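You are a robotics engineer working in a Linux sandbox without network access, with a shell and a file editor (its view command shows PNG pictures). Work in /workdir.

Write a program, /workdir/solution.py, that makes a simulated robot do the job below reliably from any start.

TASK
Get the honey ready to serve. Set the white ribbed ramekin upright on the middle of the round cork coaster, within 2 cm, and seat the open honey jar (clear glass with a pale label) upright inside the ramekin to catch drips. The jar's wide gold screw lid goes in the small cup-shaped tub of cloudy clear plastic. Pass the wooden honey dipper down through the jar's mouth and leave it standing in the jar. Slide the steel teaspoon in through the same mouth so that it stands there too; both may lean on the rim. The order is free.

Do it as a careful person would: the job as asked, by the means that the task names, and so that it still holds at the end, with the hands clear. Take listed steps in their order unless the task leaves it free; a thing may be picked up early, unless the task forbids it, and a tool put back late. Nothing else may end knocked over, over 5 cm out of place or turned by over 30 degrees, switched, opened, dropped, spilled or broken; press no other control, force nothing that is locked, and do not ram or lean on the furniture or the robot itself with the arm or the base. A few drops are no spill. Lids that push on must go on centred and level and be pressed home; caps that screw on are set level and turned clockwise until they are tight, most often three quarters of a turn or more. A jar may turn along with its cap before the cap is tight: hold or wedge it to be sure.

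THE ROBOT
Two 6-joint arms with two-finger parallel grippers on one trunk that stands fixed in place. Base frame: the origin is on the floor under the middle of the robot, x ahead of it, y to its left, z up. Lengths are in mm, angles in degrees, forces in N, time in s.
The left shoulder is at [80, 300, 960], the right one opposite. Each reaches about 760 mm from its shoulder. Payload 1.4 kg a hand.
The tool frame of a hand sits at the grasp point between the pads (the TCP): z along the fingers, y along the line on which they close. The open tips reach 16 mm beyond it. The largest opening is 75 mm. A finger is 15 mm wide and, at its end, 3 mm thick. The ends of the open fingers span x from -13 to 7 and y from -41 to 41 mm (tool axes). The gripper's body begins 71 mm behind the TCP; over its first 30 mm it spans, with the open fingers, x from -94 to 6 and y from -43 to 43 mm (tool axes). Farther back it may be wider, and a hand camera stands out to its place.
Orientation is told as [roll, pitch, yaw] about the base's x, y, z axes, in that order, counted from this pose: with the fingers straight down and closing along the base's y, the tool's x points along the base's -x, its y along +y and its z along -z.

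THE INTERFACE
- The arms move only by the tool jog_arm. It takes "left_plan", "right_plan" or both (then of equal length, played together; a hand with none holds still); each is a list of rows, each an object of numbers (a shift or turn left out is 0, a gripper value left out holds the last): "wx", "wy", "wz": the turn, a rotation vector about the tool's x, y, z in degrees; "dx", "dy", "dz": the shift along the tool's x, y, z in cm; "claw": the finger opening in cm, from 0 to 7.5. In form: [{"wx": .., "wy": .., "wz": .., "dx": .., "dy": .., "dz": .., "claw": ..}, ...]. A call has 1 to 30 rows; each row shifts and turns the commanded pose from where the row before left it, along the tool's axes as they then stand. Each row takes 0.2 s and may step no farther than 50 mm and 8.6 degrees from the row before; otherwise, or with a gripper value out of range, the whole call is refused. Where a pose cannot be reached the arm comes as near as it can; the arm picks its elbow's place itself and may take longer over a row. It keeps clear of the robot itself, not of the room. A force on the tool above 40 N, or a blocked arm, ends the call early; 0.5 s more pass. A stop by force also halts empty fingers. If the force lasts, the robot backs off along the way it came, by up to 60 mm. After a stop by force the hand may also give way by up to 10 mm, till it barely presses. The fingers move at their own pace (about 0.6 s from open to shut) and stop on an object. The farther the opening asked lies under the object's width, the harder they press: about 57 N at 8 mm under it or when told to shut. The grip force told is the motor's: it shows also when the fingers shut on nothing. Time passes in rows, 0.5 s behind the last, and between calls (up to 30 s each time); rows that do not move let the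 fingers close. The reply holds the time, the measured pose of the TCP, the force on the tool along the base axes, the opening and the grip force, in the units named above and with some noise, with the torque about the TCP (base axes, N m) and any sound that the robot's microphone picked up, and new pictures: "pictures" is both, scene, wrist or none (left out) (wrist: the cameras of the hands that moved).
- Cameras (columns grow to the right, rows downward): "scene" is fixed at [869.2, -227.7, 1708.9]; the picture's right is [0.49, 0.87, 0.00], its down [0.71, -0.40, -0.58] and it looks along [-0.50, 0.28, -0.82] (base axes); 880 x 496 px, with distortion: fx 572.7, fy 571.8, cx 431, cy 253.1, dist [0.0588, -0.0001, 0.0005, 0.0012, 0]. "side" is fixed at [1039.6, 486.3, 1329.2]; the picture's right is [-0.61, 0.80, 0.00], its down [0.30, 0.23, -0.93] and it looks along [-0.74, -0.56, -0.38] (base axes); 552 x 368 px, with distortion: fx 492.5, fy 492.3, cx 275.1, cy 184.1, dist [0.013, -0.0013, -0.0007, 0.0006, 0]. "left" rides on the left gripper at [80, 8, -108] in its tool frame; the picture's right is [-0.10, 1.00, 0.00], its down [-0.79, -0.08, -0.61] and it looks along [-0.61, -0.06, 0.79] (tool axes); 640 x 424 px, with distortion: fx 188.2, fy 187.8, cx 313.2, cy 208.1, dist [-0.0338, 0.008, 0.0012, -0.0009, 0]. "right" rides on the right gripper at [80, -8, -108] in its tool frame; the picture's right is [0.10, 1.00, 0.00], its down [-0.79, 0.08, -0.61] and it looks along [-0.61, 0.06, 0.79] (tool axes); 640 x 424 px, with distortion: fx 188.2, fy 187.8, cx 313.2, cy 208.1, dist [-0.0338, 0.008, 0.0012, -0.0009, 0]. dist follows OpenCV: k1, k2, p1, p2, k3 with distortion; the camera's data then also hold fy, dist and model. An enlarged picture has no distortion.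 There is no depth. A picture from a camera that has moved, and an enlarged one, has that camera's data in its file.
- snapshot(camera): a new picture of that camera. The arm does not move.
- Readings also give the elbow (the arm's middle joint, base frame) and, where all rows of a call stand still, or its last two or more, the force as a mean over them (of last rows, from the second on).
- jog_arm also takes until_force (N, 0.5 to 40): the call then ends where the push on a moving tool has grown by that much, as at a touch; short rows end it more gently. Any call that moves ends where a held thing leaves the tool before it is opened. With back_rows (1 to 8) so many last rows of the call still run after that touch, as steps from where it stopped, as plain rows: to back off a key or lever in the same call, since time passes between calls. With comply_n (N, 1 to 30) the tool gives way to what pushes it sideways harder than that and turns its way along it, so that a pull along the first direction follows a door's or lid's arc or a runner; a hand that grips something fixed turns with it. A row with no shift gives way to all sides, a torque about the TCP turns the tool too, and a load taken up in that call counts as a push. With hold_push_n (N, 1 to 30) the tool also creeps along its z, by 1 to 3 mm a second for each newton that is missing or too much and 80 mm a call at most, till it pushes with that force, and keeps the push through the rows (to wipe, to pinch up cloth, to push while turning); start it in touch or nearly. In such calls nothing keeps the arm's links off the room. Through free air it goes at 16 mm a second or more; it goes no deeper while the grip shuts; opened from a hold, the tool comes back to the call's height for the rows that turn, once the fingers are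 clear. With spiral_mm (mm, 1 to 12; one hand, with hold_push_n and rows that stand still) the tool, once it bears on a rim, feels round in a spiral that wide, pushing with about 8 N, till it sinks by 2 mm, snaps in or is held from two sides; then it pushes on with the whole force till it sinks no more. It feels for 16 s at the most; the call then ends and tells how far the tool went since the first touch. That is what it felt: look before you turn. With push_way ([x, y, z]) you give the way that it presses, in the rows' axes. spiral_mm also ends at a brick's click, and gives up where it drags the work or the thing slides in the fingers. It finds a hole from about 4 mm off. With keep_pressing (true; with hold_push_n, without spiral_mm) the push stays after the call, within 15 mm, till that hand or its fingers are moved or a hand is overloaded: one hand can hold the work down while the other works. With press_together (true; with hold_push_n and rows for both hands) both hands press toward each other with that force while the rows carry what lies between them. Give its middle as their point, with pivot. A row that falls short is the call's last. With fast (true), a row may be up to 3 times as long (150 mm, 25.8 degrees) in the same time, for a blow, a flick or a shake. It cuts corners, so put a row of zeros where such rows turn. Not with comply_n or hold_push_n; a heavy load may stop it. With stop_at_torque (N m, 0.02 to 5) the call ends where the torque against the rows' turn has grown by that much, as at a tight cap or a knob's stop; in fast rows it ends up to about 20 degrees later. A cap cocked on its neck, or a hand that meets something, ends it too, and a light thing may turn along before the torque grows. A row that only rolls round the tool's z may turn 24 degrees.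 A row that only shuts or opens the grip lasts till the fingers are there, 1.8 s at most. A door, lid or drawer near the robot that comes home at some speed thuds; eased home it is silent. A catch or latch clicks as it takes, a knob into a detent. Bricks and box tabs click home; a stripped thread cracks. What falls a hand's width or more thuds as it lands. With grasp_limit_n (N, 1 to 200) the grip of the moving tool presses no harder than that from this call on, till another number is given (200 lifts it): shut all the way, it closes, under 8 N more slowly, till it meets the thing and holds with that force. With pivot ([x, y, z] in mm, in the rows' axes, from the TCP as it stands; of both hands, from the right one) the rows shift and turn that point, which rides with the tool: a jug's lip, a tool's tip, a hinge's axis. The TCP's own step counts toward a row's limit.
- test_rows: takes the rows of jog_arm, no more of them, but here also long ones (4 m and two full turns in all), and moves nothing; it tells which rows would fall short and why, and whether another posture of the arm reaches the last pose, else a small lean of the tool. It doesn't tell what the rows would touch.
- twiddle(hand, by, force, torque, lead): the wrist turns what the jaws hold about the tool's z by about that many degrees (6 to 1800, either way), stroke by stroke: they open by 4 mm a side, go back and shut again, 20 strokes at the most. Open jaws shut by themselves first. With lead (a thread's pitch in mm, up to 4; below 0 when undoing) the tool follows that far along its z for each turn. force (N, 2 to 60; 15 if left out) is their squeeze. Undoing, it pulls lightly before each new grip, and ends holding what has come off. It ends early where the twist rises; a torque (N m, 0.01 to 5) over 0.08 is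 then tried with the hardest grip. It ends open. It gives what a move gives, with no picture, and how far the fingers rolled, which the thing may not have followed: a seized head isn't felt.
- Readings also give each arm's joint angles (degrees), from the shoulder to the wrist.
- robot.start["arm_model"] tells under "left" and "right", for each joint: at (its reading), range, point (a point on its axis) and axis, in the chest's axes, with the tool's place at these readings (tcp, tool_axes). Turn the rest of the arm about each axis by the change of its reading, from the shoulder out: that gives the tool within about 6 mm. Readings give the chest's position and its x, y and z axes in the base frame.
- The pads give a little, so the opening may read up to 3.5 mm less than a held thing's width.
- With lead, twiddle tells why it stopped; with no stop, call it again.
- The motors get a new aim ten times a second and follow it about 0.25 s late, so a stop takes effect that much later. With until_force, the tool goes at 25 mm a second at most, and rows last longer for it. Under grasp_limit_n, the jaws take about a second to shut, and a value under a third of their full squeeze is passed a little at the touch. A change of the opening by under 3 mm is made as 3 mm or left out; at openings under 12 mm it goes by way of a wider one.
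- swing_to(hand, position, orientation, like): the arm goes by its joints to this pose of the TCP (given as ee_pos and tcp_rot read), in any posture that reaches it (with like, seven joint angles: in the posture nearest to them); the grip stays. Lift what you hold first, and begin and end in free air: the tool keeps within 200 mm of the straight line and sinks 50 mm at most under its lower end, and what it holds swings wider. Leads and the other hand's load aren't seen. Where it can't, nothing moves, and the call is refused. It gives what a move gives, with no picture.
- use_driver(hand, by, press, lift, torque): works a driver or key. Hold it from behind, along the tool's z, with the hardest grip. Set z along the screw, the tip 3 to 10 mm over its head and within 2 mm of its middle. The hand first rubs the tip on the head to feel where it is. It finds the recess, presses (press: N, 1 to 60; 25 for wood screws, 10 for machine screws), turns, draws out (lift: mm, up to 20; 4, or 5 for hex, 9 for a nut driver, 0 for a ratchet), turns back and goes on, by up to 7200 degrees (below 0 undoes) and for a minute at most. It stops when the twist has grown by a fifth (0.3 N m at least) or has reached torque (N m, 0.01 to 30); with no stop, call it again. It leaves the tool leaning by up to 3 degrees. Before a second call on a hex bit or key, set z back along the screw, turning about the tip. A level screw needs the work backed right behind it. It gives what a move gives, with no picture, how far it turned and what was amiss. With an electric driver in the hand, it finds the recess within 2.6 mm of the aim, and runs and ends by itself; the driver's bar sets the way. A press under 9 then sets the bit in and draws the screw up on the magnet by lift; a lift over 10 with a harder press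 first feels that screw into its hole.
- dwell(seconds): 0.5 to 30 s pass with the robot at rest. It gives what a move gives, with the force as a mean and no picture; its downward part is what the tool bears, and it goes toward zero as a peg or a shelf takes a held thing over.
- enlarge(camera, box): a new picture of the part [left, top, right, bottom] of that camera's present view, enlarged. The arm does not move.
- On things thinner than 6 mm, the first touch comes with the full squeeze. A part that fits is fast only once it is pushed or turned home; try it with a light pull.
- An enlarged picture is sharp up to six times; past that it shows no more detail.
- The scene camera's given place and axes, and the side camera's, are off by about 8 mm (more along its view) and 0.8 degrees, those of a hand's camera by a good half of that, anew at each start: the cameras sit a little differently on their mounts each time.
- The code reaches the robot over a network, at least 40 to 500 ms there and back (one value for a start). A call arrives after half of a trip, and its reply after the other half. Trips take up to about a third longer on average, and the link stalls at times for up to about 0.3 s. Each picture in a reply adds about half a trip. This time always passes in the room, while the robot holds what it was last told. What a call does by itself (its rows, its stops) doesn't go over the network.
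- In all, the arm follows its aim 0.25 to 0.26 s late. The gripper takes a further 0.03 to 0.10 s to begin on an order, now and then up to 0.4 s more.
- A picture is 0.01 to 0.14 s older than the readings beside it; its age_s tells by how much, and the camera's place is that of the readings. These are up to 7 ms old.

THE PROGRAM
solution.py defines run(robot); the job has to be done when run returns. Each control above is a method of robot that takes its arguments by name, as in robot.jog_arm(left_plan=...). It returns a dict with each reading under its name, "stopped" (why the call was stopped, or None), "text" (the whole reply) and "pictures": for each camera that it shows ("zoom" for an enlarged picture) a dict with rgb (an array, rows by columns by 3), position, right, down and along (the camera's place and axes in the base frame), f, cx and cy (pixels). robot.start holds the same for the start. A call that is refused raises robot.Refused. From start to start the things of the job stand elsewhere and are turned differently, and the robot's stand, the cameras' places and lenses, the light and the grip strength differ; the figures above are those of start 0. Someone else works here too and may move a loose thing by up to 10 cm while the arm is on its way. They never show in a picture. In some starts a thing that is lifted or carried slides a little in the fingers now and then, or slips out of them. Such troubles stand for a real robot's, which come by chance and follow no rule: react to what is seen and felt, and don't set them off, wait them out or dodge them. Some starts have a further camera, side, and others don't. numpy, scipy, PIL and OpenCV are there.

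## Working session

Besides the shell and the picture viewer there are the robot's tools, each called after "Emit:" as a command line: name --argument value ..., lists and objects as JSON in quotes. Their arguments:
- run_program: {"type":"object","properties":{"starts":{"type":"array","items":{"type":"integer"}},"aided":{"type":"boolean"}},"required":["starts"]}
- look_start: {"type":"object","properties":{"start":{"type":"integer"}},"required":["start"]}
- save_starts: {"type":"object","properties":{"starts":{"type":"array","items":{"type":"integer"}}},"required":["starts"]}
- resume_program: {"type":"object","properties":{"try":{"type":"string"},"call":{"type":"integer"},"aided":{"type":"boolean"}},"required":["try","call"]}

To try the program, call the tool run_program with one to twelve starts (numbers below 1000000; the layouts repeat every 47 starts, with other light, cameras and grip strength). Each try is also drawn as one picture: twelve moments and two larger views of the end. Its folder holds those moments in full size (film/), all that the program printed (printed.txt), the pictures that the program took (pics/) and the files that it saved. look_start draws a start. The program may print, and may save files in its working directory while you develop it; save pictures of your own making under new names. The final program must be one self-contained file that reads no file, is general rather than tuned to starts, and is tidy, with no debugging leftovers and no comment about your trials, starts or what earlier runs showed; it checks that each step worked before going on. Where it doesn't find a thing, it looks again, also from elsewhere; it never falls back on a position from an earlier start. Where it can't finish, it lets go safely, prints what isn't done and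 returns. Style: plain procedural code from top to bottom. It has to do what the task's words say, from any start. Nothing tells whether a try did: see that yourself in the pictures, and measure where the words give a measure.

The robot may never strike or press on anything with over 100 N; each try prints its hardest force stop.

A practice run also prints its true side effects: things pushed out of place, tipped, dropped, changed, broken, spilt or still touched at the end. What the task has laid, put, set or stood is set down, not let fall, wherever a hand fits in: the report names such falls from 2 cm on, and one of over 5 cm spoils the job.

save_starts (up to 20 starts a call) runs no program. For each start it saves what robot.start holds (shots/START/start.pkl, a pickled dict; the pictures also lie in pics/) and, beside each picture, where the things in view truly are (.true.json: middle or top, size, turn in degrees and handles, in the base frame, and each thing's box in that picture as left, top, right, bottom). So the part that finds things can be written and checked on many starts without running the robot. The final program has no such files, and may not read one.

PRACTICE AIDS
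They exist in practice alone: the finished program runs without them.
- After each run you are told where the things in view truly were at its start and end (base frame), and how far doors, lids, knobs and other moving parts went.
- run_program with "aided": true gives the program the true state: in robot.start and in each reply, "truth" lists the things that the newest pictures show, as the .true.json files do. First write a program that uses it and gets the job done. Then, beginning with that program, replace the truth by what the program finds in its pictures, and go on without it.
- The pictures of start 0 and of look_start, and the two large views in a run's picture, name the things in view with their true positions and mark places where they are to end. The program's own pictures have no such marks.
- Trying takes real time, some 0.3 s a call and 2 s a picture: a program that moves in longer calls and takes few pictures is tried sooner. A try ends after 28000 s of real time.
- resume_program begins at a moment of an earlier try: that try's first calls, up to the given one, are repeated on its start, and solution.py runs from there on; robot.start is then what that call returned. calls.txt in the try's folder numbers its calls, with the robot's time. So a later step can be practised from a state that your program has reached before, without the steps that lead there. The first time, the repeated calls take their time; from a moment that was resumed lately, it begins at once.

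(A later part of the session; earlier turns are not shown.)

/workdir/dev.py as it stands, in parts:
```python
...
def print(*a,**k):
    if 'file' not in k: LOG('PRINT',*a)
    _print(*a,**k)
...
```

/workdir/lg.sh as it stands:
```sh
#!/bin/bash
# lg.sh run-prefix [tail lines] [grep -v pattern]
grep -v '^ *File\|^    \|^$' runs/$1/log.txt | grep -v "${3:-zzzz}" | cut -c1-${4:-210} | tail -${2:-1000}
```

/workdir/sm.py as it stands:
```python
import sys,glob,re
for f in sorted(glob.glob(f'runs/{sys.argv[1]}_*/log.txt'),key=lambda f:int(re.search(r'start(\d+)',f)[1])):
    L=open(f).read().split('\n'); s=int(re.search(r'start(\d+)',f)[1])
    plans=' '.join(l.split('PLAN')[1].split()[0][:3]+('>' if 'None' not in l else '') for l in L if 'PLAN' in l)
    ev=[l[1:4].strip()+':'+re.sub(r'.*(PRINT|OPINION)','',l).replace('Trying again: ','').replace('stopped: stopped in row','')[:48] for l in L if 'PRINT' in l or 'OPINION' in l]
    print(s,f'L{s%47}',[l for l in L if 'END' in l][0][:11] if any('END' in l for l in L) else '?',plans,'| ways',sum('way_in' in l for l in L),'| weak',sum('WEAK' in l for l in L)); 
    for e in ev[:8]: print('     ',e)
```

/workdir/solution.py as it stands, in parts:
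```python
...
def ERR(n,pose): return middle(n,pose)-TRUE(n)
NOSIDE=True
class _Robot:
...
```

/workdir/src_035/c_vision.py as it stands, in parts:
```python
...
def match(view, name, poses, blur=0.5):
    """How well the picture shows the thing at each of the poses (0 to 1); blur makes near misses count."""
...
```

Emit:
run_program --starts '[51,52,53,54,55,56,57,58,59,60]' --aided true

```text
start 51: the program ran to its end; ended at 406 s after 354 calls; force stops 0; side effects: none; picture: runs/035_start51/film.png
truly, at the start (base frame, mm): ramekin middle [630.0, -187.0, 923.0], turned -41.0 degrees; coaster middle [511.0, -5.0, 903.0], turned 179.0 degrees; honey jar middle [412.0, -130.0, 948.0], turned 165.0 degrees; lid middle [460.0, 110.0, 907.0], turned -90.0 degrees; clear plastic tub middle [583.0, 194.0, 936.0], turned 148.0 degrees; honey dipper middle [439.0, -253.0, 912.0], turned -122.0 degrees; honey jar top [412.0, -130.0, 904.0], turned 165.0 degrees; teaspoon middle [558.0, 297.0, 907.0], turned -167.0 degrees; parsley sprig middle [662.0, -378.0, 909.0], turned 94.0 degrees; parsley sprig middle [712.0, -335.0, 909.0], turned 86.0 degrees
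truly, at the end (base frame, mm): ramekin middle [510.0, -5.0, 929.0], turned -33.0 degrees; coaster middle [511.0, -5.0, 903.0], turned 179.0 degrees; honey jar middle [511.0, -3.0, 962.0], turned 174.0 degrees; lid middle [583.0, 194.0, 911.0], turned -81.0 degrees; clear plastic tub middle [583.0, 194.0, 936.0], turned 148.0 degrees; honey dipper middle [514.0, 1.0, 982.0], turned -78.0 degrees; honey jar top [511.0, -3.0, 918.0], turned 174.0 degrees; teaspoon middle [515.0, -4.0, 980.0], turned -179.0 degrees

start 52: the program ran to its end; ended at 3404 s after 3561 calls; force stops 0; side effects: honey jar tipped; honey jar was dropped, not set down; picture: runs/035_start52/film.png
truly, at the start (base frame, mm): ramekin middle [582.0, -197.0, 923.0], turned 49.0 degrees; coaster middle [616.0, -34.0, 903.0], turned 129.0 degrees; honey jar middle [452.0, -33.0, 948.0], turned 1.0 degrees; lid middle [460.0, 110.0, 907.0], turned -90.0 degrees; clear plastic tub middle [570.0, 110.0, 936.0], turned 72.0 degrees; honey dipper middle [441.0, -240.0, 912.0], turned -108.0 degrees; honey jar top [452.0, -33.0, 904.0], turned 1.0 degrees; teaspoon middle [522.0, 363.0, 907.0], turned 57.0 degrees; parsley sprig middle [662.0, -378.0, 909.0], turned 94.0 degrees; parsley sprig middle [712.0, -335.0, 909.0], turned 86.0 degrees
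truly, at the end (base frame, mm): ramekin middle [621.0, -32.0, 929.0], turned 28.0 degrees; coaster middle [619.0, -33.0, 903.0], turned 129.0 degrees; honey jar middle [606.0, -217.0, 935.0], turned 89.0 degrees; lid middle [617.0, -34.0, 921.0], turned -76.0 degrees; clear plastic tub middle [570.0, 110.0, 936.0], turned 72.0 degrees; honey dipper middle [441.0, -240.0, 912.0], turned -108.0 degrees; honey jar top [562.0, -217.0, 935.0], turned 89.0 degrees; teaspoon middle [522.0, 363.0, 907.0], turned 57.0 degrees
Trying again: the jar does not go down into its place.
Trying again: the right arm stopped: stopped in row 3 (right hand): the held thing left the tool; the commanded pose is now the measured one.
Trying again: the jar does not go down into its place.
Trying again: the jar does not go down into its place.
Trying again: the right arm stopped: stopped in row 6 (right hand): the held thing left the tool; the commanded pose is now the measured one.
Trying again: the right arm stopped: stopped in row 30 (right hand): the held thing left the tool; the commanded pose is now the measured one.
Trying again: the jar does not go down into its place.
Trying again: the jar does not go down into its place.
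Trying again: the jar does not go down into its place.
Trying again: the jar does not go down into its place.
Trying again: the right arm stopped: stopped in row 10 (right hand): the held thing left the tool; the commanded pose is now the measured one.
Not done: the lid is not at the tub.
Not done: the jar is not at the ramekin.
Not done: the dipper is not at the jar.
Not done: the spoon is not at the jar.

start 53: the program ran to its end; ended at 375 s after 331 calls; force stops 0; side effects: none; picture: runs/035_start53/film.png
truly, at the start (base frame, mm): ramekin middle [629.0, -230.0, 923.0], turned -172.0 degrees; coaster middle [583.0, -43.0, 903.0], turned 89.0 degrees; honey jar middle [424.0, -51.0, 948.0], turned 174.0 degrees; lid middle [460.0, 60.0, 907.0], turned -90.0 degrees; clear plastic tub middle [570.0, 89.0, 936.0], turned 41.0 degrees; honey dipper middle [439.0, -173.0, 912.0], turned 176.0 degrees; honey jar top [424.0, -51.0, 904.0], turned 174.0 degrees; teaspoon middle [421.0, 171.0, 907.0], turned 41.0 degrees; parsley sprig middle [662.0, -428.0, 909.0], turned 94.0 degrees; parsley sprig middle [712.0, -385.0, 909.0], turned 86.0 degrees
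truly, at the end (base frame, mm): ramekin middle [585.0, -43.0, 929.0], turned -153.0 degrees; coaster middle [583.0, -43.0, 903.0], turned 89.0 degrees; honey jar middle [587.0, -45.0, 962.0], turned 162.0 degrees; lid middle [570.0, 88.0, 911.0], turned -87.0 degrees; clear plastic tub middle [570.0, 88.0, 936.0], turned 40.0 degrees; honey dipper middle [579.0, -36.0, 985.0], turned -85.0 degrees; honey jar top [587.0, -45.0, 918.0], turned 162.0 degrees; teaspoon middle [580.0, -45.0, 980.0], turned -31.0 degrees

start 54: the program ran to its end; ended at 456 s after 380 calls; force stops 0; side effects: none; picture: runs/035_start54/film.png
truly, at the start (base frame, mm): ramekin middle [554.0, -200.0, 923.0], turned 69.0 degrees; coaster middle [602.0, -13.0, 903.0], turned -94.0 degrees; honey jar middle [419.0, 12.0, 948.0], turned 27.0 degrees; lid middle [460.0, 110.0, 907.0], turned -90.0 degrees; clear plastic tub middle [553.0, 124.0, 936.0], turned -22.0 degrees; honey dipper middle [457.0, -79.0, 912.0], turned 11.0 degrees; honey jar top [419.0, 12.0, 904.0], turned 27.0 degrees; teaspoon middle [455.0, 341.0, 907.0], turned 179.0 degrees; parsley sprig middle [662.0, -378.0, 909.0], turned 94.0 degrees; parsley sprig middle [712.0, -335.0, 909.0], turned 86.0 degrees
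truly, at the end (base frame, mm): ramekin middle [603.0, -12.0, 929.0], turned 80.0 degrees; coaster middle [602.0, -13.0, 903.0], turned -94.0 degrees; honey jar middle [605.0, -12.0, 962.0], turned 15.0 degrees; lid middle [553.0, 124.0, 916.0], turned -83.0 degrees; clear plastic tub middle [553.0, 124.0, 936.0], turned -22.0 degrees; honey dipper middle [597.0, -5.0, 981.0], turned -81.0 degrees; honey jar top [605.0, -12.0, 918.0], turned 15.0 degrees; teaspoon middle [606.0, -14.0, 987.0], turned 20.0 degrees
Trying again: the left arm stopped: stopped in row 10 (left hand): the held thing left the tool; the commanded pose is now the measured one.

start 55: the program ran to its end; ended at 528 s after 349 calls; force stops 0; side effects: none; picture: runs/035_start55/film.png
truly, at the start (base frame, mm): ramekin middle [566.0, -163.0, 923.0], turned 6.0 degrees; coaster middle [563.0, -30.0, 903.0], turned 86.0 degrees; honey jar middle [443.0, -41.0, 948.0], turned 21.0 degrees; lid middle [460.0, 110.0, 907.0], turned -90.0 degrees; clear plastic tub middle [604.0, 92.0, 936.0], turned 127.0 degrees; honey dipper middle [465.0, -170.0, 912.0], turned 69.0 degrees; honey jar top [443.0, -41.0, 904.0], turned 21.0 degrees; teaspoon middle [463.0, 220.0, 907.0], turned -28.0 degrees; parsley sprig middle [662.0, -378.0, 909.0], turned 94.0 degrees; parsley sprig middle [712.0, -335.0, 909.0], turned 86.0 degrees
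truly, at the end (base frame, mm): ramekin middle [564.0, -33.0, 929.0], turned 11.0 degrees; coaster middle [563.0, -30.0, 903.0], turned 86.0 degrees; honey jar middle [567.0, -32.0, 962.0], turned 26.0 degrees; lid middle [604.0, 92.0, 911.0], turned -79.0 degrees; clear plastic tub middle [604.0, 92.0, 936.0], turned 127.0 degrees; honey dipper middle [558.0, -25.0, 985.0], turned -73.0 degrees; honey jar top [567.0, -32.0, 918.0], turned 26.0 degrees; teaspoon middle [561.0, -33.0, 979.0], turned -1.0 degrees

start 56: the program ran to its end; ended at 639 s after 503 calls; force stops 0; side effects: none; picture: runs/035_start56/film.png
truly, at the start (base frame, mm): ramekin middle [551.0, -189.0, 923.0], turned 0.0 degrees; coaster middle [623.0, -37.0, 903.0], turned -6.0 degrees; honey jar middle [491.0, 10.0, 948.0], turned -165.0 degrees; lid middle [460.0, 110.0, 907.0], turned -90.0 degrees; clear plastic tub middle [612.0, 135.0, 936.0], turned 39.0 degrees; honey dipper middle [441.0, -260.0, 912.0], turned -68.0 degrees; honey jar top [491.0, 10.0, 904.0], turned -165.0 degrees; teaspoon middle [478.0, 288.0, 907.0], turned 40.0 degrees; parsley sprig middle [662.0, -378.0, 909.0], turned 94.0 degrees; parsley sprig middle [712.0, -335.0, 909.0], turned 86.0 degrees
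truly, at the end (base frame, mm): ramekin middle [621.0, -39.0, 929.0], turned 1.0 degrees; coaster middle [623.0, -37.0, 903.0], turned -6.0 degrees; honey jar middle [623.0, -36.0, 962.0], turned -177.0 degrees; lid middle [613.0, 137.0, 934.0], turned -26.0 degrees; clear plastic tub middle [612.0, 135.0, 936.0], turned 39.0 degrees; honey dipper middle [615.0, -32.0, 982.0], turned -98.0 degrees; honey jar top [623.0, -36.0, 918.0], turned -177.0 degrees; teaspoon middle [616.0, -41.0, 980.0], turned -9.0 degrees
Not done: the spoon is not at the jar.

start 57: the program ran to its end; ended at 521 s after 348 calls; force stops 0; side effects: none; picture: runs/035_start57/film.png
truly, at the start (base frame, mm): ramekin middle [608.0, -207.0, 923.0], turned -140.0 degrees; coaster middle [610.0, -75.0, 903.0], turned -96.0 degrees; honey jar middle [493.0, -55.0, 948.0], turned -44.0 degrees; lid middle [460.0, 110.0, 907.0], turned -90.0 degrees; clear plastic tub middle [602.0, 242.0, 936.0], turned -144.0 degrees; honey dipper middle [394.0, -75.0, 912.0], turned -95.0 degrees; honey jar top [493.0, -55.0, 904.0], turned -44.0 degrees; teaspoon middle [463.0, 232.0, 907.0], turned 103.0 degrees; parsley sprig middle [662.0, -378.0, 909.0], turned 94.0 degrees; parsley sprig middle [712.0, -335.0, 909.0], turned 86.0 degrees
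truly, at the end (base frame, mm): ramekin middle [613.0, -72.0, 929.0], turned -132.0 degrees; coaster middle [610.0, -75.0, 903.0], turned -96.0 degrees; honey jar middle [616.0, -72.0, 962.0], turned -50.0 degrees; lid middle [602.0, 242.0, 911.0], turned -65.0 degrees; clear plastic tub middle [602.0, 242.0, 936.0], turned -144.0 degrees; honey dipper middle [618.0, -67.0, 982.0], turned -79.0 degrees; honey jar top [616.0, -72.0, 918.0], turned -50.0 degrees; teaspoon middle [620.0, -75.0, 980.0], turned 164.0 degrees

start 58: the program ran to its end; ended at 383 s after 382 calls; force stops 0; side effects: none; picture: runs/035_start58/film.png
truly, at the start (base frame, mm): ramekin middle [534.0, -119.0, 923.0], turned 118.0 degrees; coaster middle [620.0, 36.0, 903.0], turned -13.0 degrees; honey jar middle [495.0, 36.0, 948.0], turned 117.0 degrees; lid middle [460.0, 160.0, 907.0], turned -90.0 degrees; clear plastic tub middle [567.0, 163.0, 936.0], turned 178.0 degrees; honey dipper middle [450.0, -100.0, 912.0], turned -90.0 degrees; honey jar top [495.0, 36.0, 904.0], turned 117.0 degrees; teaspoon middle [614.0, 307.0, 907.0], turned -143.0 degrees; parsley sprig middle [662.0, -328.0, 909.0], turned 94.0 degrees; parsley sprig middle [712.0, -285.0, 909.0], turned 86.0 degrees
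truly, at the end (base frame, mm): ramekin middle [621.0, 33.0, 929.0], turned 121.0 degrees; coaster middle [620.0, 36.0, 903.0], turned -13.0 degrees; honey jar middle [619.0, 31.0, 962.0], turned 124.0 degrees; lid middle [567.0, 163.0, 911.0], turned -75.0 degrees; clear plastic tub middle [567.0, 163.0, 936.0], turned 179.0 degrees; honey dipper middle [625.0, 31.0, 982.0], turned -113.0 degrees; honey jar top [619.0, 31.0, 918.0], turned 124.0 degrees; teaspoon middle [622.0, 29.0, 980.0], turned 157.0 degrees

start 59: the program ran to its end; ended at 508 s after 405 calls; force stops 0; side effects: none; picture: runs/035_start59/film.png
truly, at the start (base frame, mm): ramekin middle [537.0, -158.0, 923.0], turned 90.0 degrees; coaster middle [546.0, 43.0, 903.0], turned 98.0 degrees; honey jar middle [410.0, 44.0, 948.0], turned 77.0 degrees; lid middle [410.0, 160.0, 907.0], turned -90.0 degrees; clear plastic tub middle [578.0, 185.0, 936.0], turned 60.0 degrees; honey dipper middle [421.0, -137.0, 912.0], turned -120.0 degrees; honey jar top [410.0, 44.0, 904.0], turned 77.0 degrees; teaspoon middle [504.0, 295.0, 907.0], turned -16.0 degrees; parsley sprig middle [612.0, -328.0, 909.0], turned 94.0 degrees
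truly, at the end (base frame, mm): ramekin middle [556.0, 39.0, 929.0], turned 107.0 degrees; coaster middle [546.0, 43.0, 903.0], turned 98.0 degrees; honey jar middle [556.0, 36.0, 962.0], turned 84.0 degrees; lid middle [578.0, 185.0, 916.0], turned -79.0 degrees; clear plastic tub middle [578.0, 185.0, 936.0], turned 60.0 degrees; honey dipper middle [559.0, 41.0, 984.0], turned -123.0 degrees; honey jar top [556.0, 36.0, 918.0], turned 84.0 degrees; teaspoon middle [570.0, 40.0, 986.0], turned -97.0 degrees; parsley sprig middle [612.0, -328.0, 909.0], turned 94.0 degrees

start 60: the program ran to its end; ended at 388 s after 324 calls; force stops 0; side effects: none; picture: runs/035_start60/film.png
truly, at the start (base frame, mm): ramekin middle [563.0, -205.0, 923.0], turned -88.0 degrees; coaster middle [603.0, -25.0, 903.0], turned 118.0 degrees; honey jar middle [464.0, -43.0, 948.0], turned -23.0 degrees; lid middle [460.0, 110.0, 907.0], turned -90.0 degrees; clear plastic tub middle [533.0, 217.0, 936.0], turned 39.0 degrees; honey dipper middle [448.0, -211.0, 912.0], turned -102.0 degrees; honey jar top [464.0, -43.0, 904.0], turned -23.0 degrees; teaspoon middle [405.0, 276.0, 907.0], turned -69.0 degrees; parsley sprig middle [662.0, -378.0, 909.0], turned 94.0 degrees; parsley sprig middle [712.0, -335.0, 909.0], turned 86.0 degrees
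truly, at the end (base frame, mm): ramekin middle [598.0, -29.0, 929.0], turned -52.0 degrees; coaster middle [603.0, -25.0, 903.0], turned 118.0 degrees; honey jar middle [598.0, -29.0, 962.0], turned -20.0 degrees; lid middle [533.0, 218.0, 911.0], turned -64.0 degrees; clear plastic tub middle [533.0, 217.0, 936.0], turned 39.0 degrees; honey dipper middle [595.0, -21.0, 985.0], turned -107.0 degrees; honey jar top [598.0, -29.0, 918.0], turned -20.0 degrees; teaspoon middle [591.0, -34.0, 980.0], turned -16.0 degrees
```

```bash
cd /workdir; sed -i 's/^NOSIDE=True/NOSIDE=False/' dev.py; python3 sm.py 035 | cut -c1-200; ./lg.sh 035_start52 10000 'steps\|settle' 180 | head -64
```

```text
51 L4 [354  402]  lid ram jar dip spo> spo | ways 5 | weak 0
52 L5 [3561 3403] lid ram jar jar jar jar jar ram jar> jar jar jar jar jar jar ram | ways 42 | weak 15
      418: the jar does not go down into its place.
      599: the right arm  3 (right hand): the held thing l
      864: the jar does not go down into its place.
      112: the jar does not go down into its place.
      131: the right arm  6 (right hand): the held thing l
      189: the right arm  30 (right hand): the held thing 
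      217: the jar does not go down into its place.
      245: the jar does not go down into its place.
53 L6 [331  370]  lid ram jar dip spo | ways 5 | weak 0
54 L7 [380  451]  lid ram jar dip dip spo> spo | ways 6 | weak 0
      197: the left arm  10 (left hand): the held thing le
55 L8 [349  519]  lid ram jar dip spo> spo | ways 5 | weak 0
56 L9 [503  636]  lid ram jar dip spo> spo | ways 5 | weak 1
      503: Not done: the spoon is not at the jar.
57 L10 [348  511]  lid ram jar dip spo> spo | ways 5 | weak 0
58 L11 [382  379]  lid ram jar dip spo> spo | ways 5 | weak 0
59 L12 [405  496]  lid ram jar dip spo> spo | ways 5 | weak 0
60 L13 [324  383]  lid ram jar dip spo | ways 5 | weak 0
[ 12   13] search coaster  scene False ['coa0.30'] 
[ 13   13] search dipper  scene True ['dip0.73'] [21.3 22.2 -3.7]
[ 18   13] search lid  scene True ['lid0.21'] [21.4 10.  -0. ]
[ 19   13] search ramekin  scene True ['ram0.73'] [14.5 16.3 -0. ]
[ 24   13] search jar  scene True ['jar0.26'] [21.3 11.5 -0. ]
[ 25   13] search spoon  scene True ['spo0.72'] [18.2  0.  -0. ]
[ 30   13] search tub  scene True ['tub0.21'] [  55.5 -284.1    0. ]
[ 33   27] search coaster  left True ['coa0.93'] [12.   4.5  0. ]
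[ 39   42] look_round left je [ 1.5 -0.5  0.8 -1.1 -3.   0.2] fs [ 0.4 -1.3  1.4] n 11 dip[ 6.  14.4] lid[5.4 4.5] ram[ 1.8 10.1] jar[6.3 4.5] spo[ 2.4 -5.2] tub[  42.9 -290.2] coa
[ 47   60] look_round right je [ 1.1  0.  -0.3 -1.2 -2.4 -0.4] fs [-0.3 -3.4  0.6] n 14 dip[8.1 8.6] lid[6.9 1.5] ram[5.6 3.7] jar[6.2 1.7] spo[ 0.9 -3.6] tub[  45.6 -295.5] coa[5.
[ 49   60] look_at scene lid lid0.67 seen-map [-1.9 -1.2 -0. ] err [ 6.9  1.5 -0. ]
[ 50   60] look_at scene tub tub0.48 seen-map [-4.5 -2.  -0. ] err [  45.6 -295.5    0. ]
[ 51   60] look_at scene dipper dip0.77 seen-map [ 0.2 -0.9 -0. ] err [ 8.1  8.6 -3.7]
[ 52   60] look_at scene spoon spo0.75 seen-map [ 1.1 -0.1 -0. ] err [ 0.9 -3.6 -0. ]
[ 53   60] look_at scene jar jar0.60 seen-map [-1.3 -0.   0. ] err [ 6.2  1.7 -0. ]
[ 54   60] look_at scene ramekin ram0.77 seen-map [-0.5  1.4 -0. ] err [ 5.6  3.7 -0. ]
[ 55   60] look_at scene coaster coa0.73 seen-map [-0.5  0.2  0. ] err [5.  2.2 0. ]
[ 55   60] PLAN lid right cost 0.39 tilt 44.0 held [-6.   0.  17.7] stop None
[ 56   64]  fingers 75 -> 75.0 0.1
[ 59   72] look_at right lid lid0.76 seen-map [ 3.3  4.9 -1.6] err [7.8 4.8 0. ]
[ 67   80]  touch 7 at 3.39 miss [-0.6 -0.7 -3.4] F [3.6 0.6 6.2]
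[ 68   82]  fingers 0 -> 58.0 20.9
[ 69   84]  way_in tip [ 0.  0. 81.] axis [  0.   0. 100.] way [  0.   0. 100.]
[ 74   92]   seat sc 1.10[-1. 10.] le 0.66[35.  1.]
[ 74   92]  line_up 13.79 score 0.64 pre [-29.6 293.   -0.1] relerr [-24.6 305.3  -0.1] tilt 3.82 0
[ 77   94]   seat sc 1.09[ 4. 10.] le 0.35[11. 22.]
[ 77   94]  line_up 2.02 score 0.66 pre [-24.1 304.6  -1.3] relerr [-25.1 307.1  -0.3] tilt 4.12 4
[ 84  102]  fingers 75 -> 75.0 0.0
[ 91  109]   seat sc 0.55[-2.  3.] ri 1.03[-28.  21.] le 0.37[11. 20.]
[ 91  109] home lid False 0.29 relerr  true rel [   6. -309.  -21.] 180
[ 96  109] search lid  scene False ['lid0.24'] 
[ 99  109]   seat sc 0.56[-1.  3.] ri 0.97[-29.  19.] le 0.36[12. 23.]
[ 99  109] home lid True 0.26 relerr [-11.  306.9  24.2] true rel [   6. -309.  -21.] 180
[100  109] look_at scene dipper dip0.76 seen-map [ 0.5 -0.6 -0. ] err [10.6 11.1 -3.7]
[101  109] look_at scene spoon spo0.76 seen-map [ 1.3 -0.1 -0. ] err [ 0.7 -0.4 -0. ]
[102  109] look_at scene jar jar0.58 seen-map [-2.2  0.7  0. ] err [ 8.9  3.  -0. ]
[103  109] look_at scene ramekin ram0.53 seen-map [-0.1  1.1 -0. ] err [ 7.2  6.4 -0. ]
[104  109] look_at scene coaster coa0.72 seen-map [-1.2 -0.   0. ] err [7.1 4.8 0. ]
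[104  109] PLAN ramekin right cost 11.39 tilt 54.0 held [ 0. 41. 39.] stop None
[105  117]  fingers 34 -> 34.0 0.0
[108  122] look_at right ramekin ram0.75 seen-map [-0.3 -0.9  0.4] err [7.5 6.2 0. ]
[112  127]  fingers 0 -> 7.5 53.7
[113  129]  way_in tip [0. 0. 6.] axis [  0.   0. 100.] way [  0.   0. 100.]
[123  141]   seat sc 1.23[1. 4.] le 0.92[10.  4.]
[123  141]  line_up 8.87 score 0.58 pre [-1.5 -3.7  5.7] relerr [ 0.8  0.6 -1. ] tilt 3.53 4
[126  143]   seat sc 1.23[1. 4.] le 1.12[11.  4.]
[126  143]  line_up 1.54 score 0.5 pre [ 1.5  0.2 -1. ] relerr [ 0.3 -0.3 -1.6] tilt 2.39 1
[134  152]  touch 5 at 1.93 miss [-0.7 -0.6 -1.9] F [ 0.3 -0.1  0.4]
[136  152] REACH ['hat pose from this posture; short by 0.0 mm and 3.0 degrees)']
[136  154]  fingers 34 -> 33.8 0.0
[144  162]   seat sc 0.29[-20.  23.] ri 0.25[ 26. -53.] le 0.44[-8. -8.]
[144  162] home lid False 0.0 relerr  true rel [  40. -144.  -15.] 180
[149  162] search lid  scene False ['lid0.18'] 
[152  162]   seat sc 0.30[23. 25.] ri 0.24[ 3. -8.] le 0.41[-8. -8.]
[152  162] home lid False 0.0 relerr  true rel [  40. -144.  -15.] 180
[153  162] look_at scene tub tub0.10 seen-map None err [  47.8 -293.3    0. ]
[154  162] search tub  scene True ['tub0.80'] [ 2.5  1.9 -0. ]
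[155  162] look_at scene dipper dip0.76 seen-map [ 0.4 -0.7 -0. ] err [10.9 11.  -3.7]
[156  162] look_at scene spoon spo0.76 seen-map [ 1.3 -0.   0. ] err [ 0.7 -0.5 -0. ]
[157  162] look_at scene jar jar0.59 seen-map [-2.1  0.5  0. ] err [ 8.8  3.  -0. ]
[160  162]   seat sc 1.19[1. 3.] ri 1.43[0. 2.] le 1.08[10.  4.]
[160  162] home ramekin True 0.75 relerr [ 0.2 -0.6  0. ] true rel [ 1.  1. 26.] 0
[167  173] search lid  left False ['lid0.24'] 
[174  177] search lid  left False ['lid0.21'] 
```

```bash
cd /workdir && grep "home spoon\|home lid" runs/035_start56/log.txt | cut -c1-150; grep -h "home spoon" runs/035_*/log.txt runs/034_*/log.txt | awk '{print $0}' | sed 's/relerr.*true rel//' | awk '{s=$0; sub(/.*home spoon /,"",s); print s}' | python3 -c "
import sys,re
T=[];F=[]
for l in sys.stdin:
    m=re.match(r'(\w+) (\S+)\s+\[(.*?)\]',l); v=[float(x) for x in m[3].split()]
    (T if abs(v[0])<30 and abs(v[1])<30 else F).append(float(m[2]))
print(sorted(T)); print(sorted(F)[-15:])"
```

```text
[ 81  118] home lid True 0.57 relerr [1.  3.1 1.1] true rel [ 1.  2. -2.] 90
[125  171] home lid True 0.51 relerr [ 0.1 -1.6 -0.1] true rel [ 1.  2. -2.] 90
[180  238] home lid True 0.4 relerr [ 1.8 -2.  -4.8] true rel [ 1.  2. -2.] 90
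[191  238] home spoon False 0.19 relerr  true rel [-145.  324.  -55.] 0
[247  321] home lid True 0.57 relerr [ 1.4  1.8 -2.4] true rel [ 1.  2. -2.] 90
[254  321] home spoon False 0.14 relerr  true rel [-145.  324.  -55.] 0
[289  380] home lid True 0.58 relerr [ 0.6  1.1 -2.3] true rel [ 1.  2. -2.] 90
[351  469] home lid True 0.47 relerr [ 0.4 -0.8 -4.4] true rel [ 1.  2. -2.] 90
[357  469] home spoon False 0.07 relerr  true rel [-7. -5. 18.] 120
[365  469] home spoon False 0.12 relerr  true rel [-7. -5. 18.] 120
[0.07, 0.12, 0.21, 0.21, 0.21, 0.22, 0.24, 0.24, 0.25, 0.27, 0.29, 0.3, 0.32, 0.34, 0.34, 0.35, 0.37, 0.38, 0.39, 0.39, 0.4, 0.41, 0.42, 0.46, 0.46]
[0.19, 0.19, 0.19, 0.2, 0.2, 0.2, 0.21, 0.21, 0.21, 0.21, 0.22, 0.22, 0.22, 0.25, 0.29]
```

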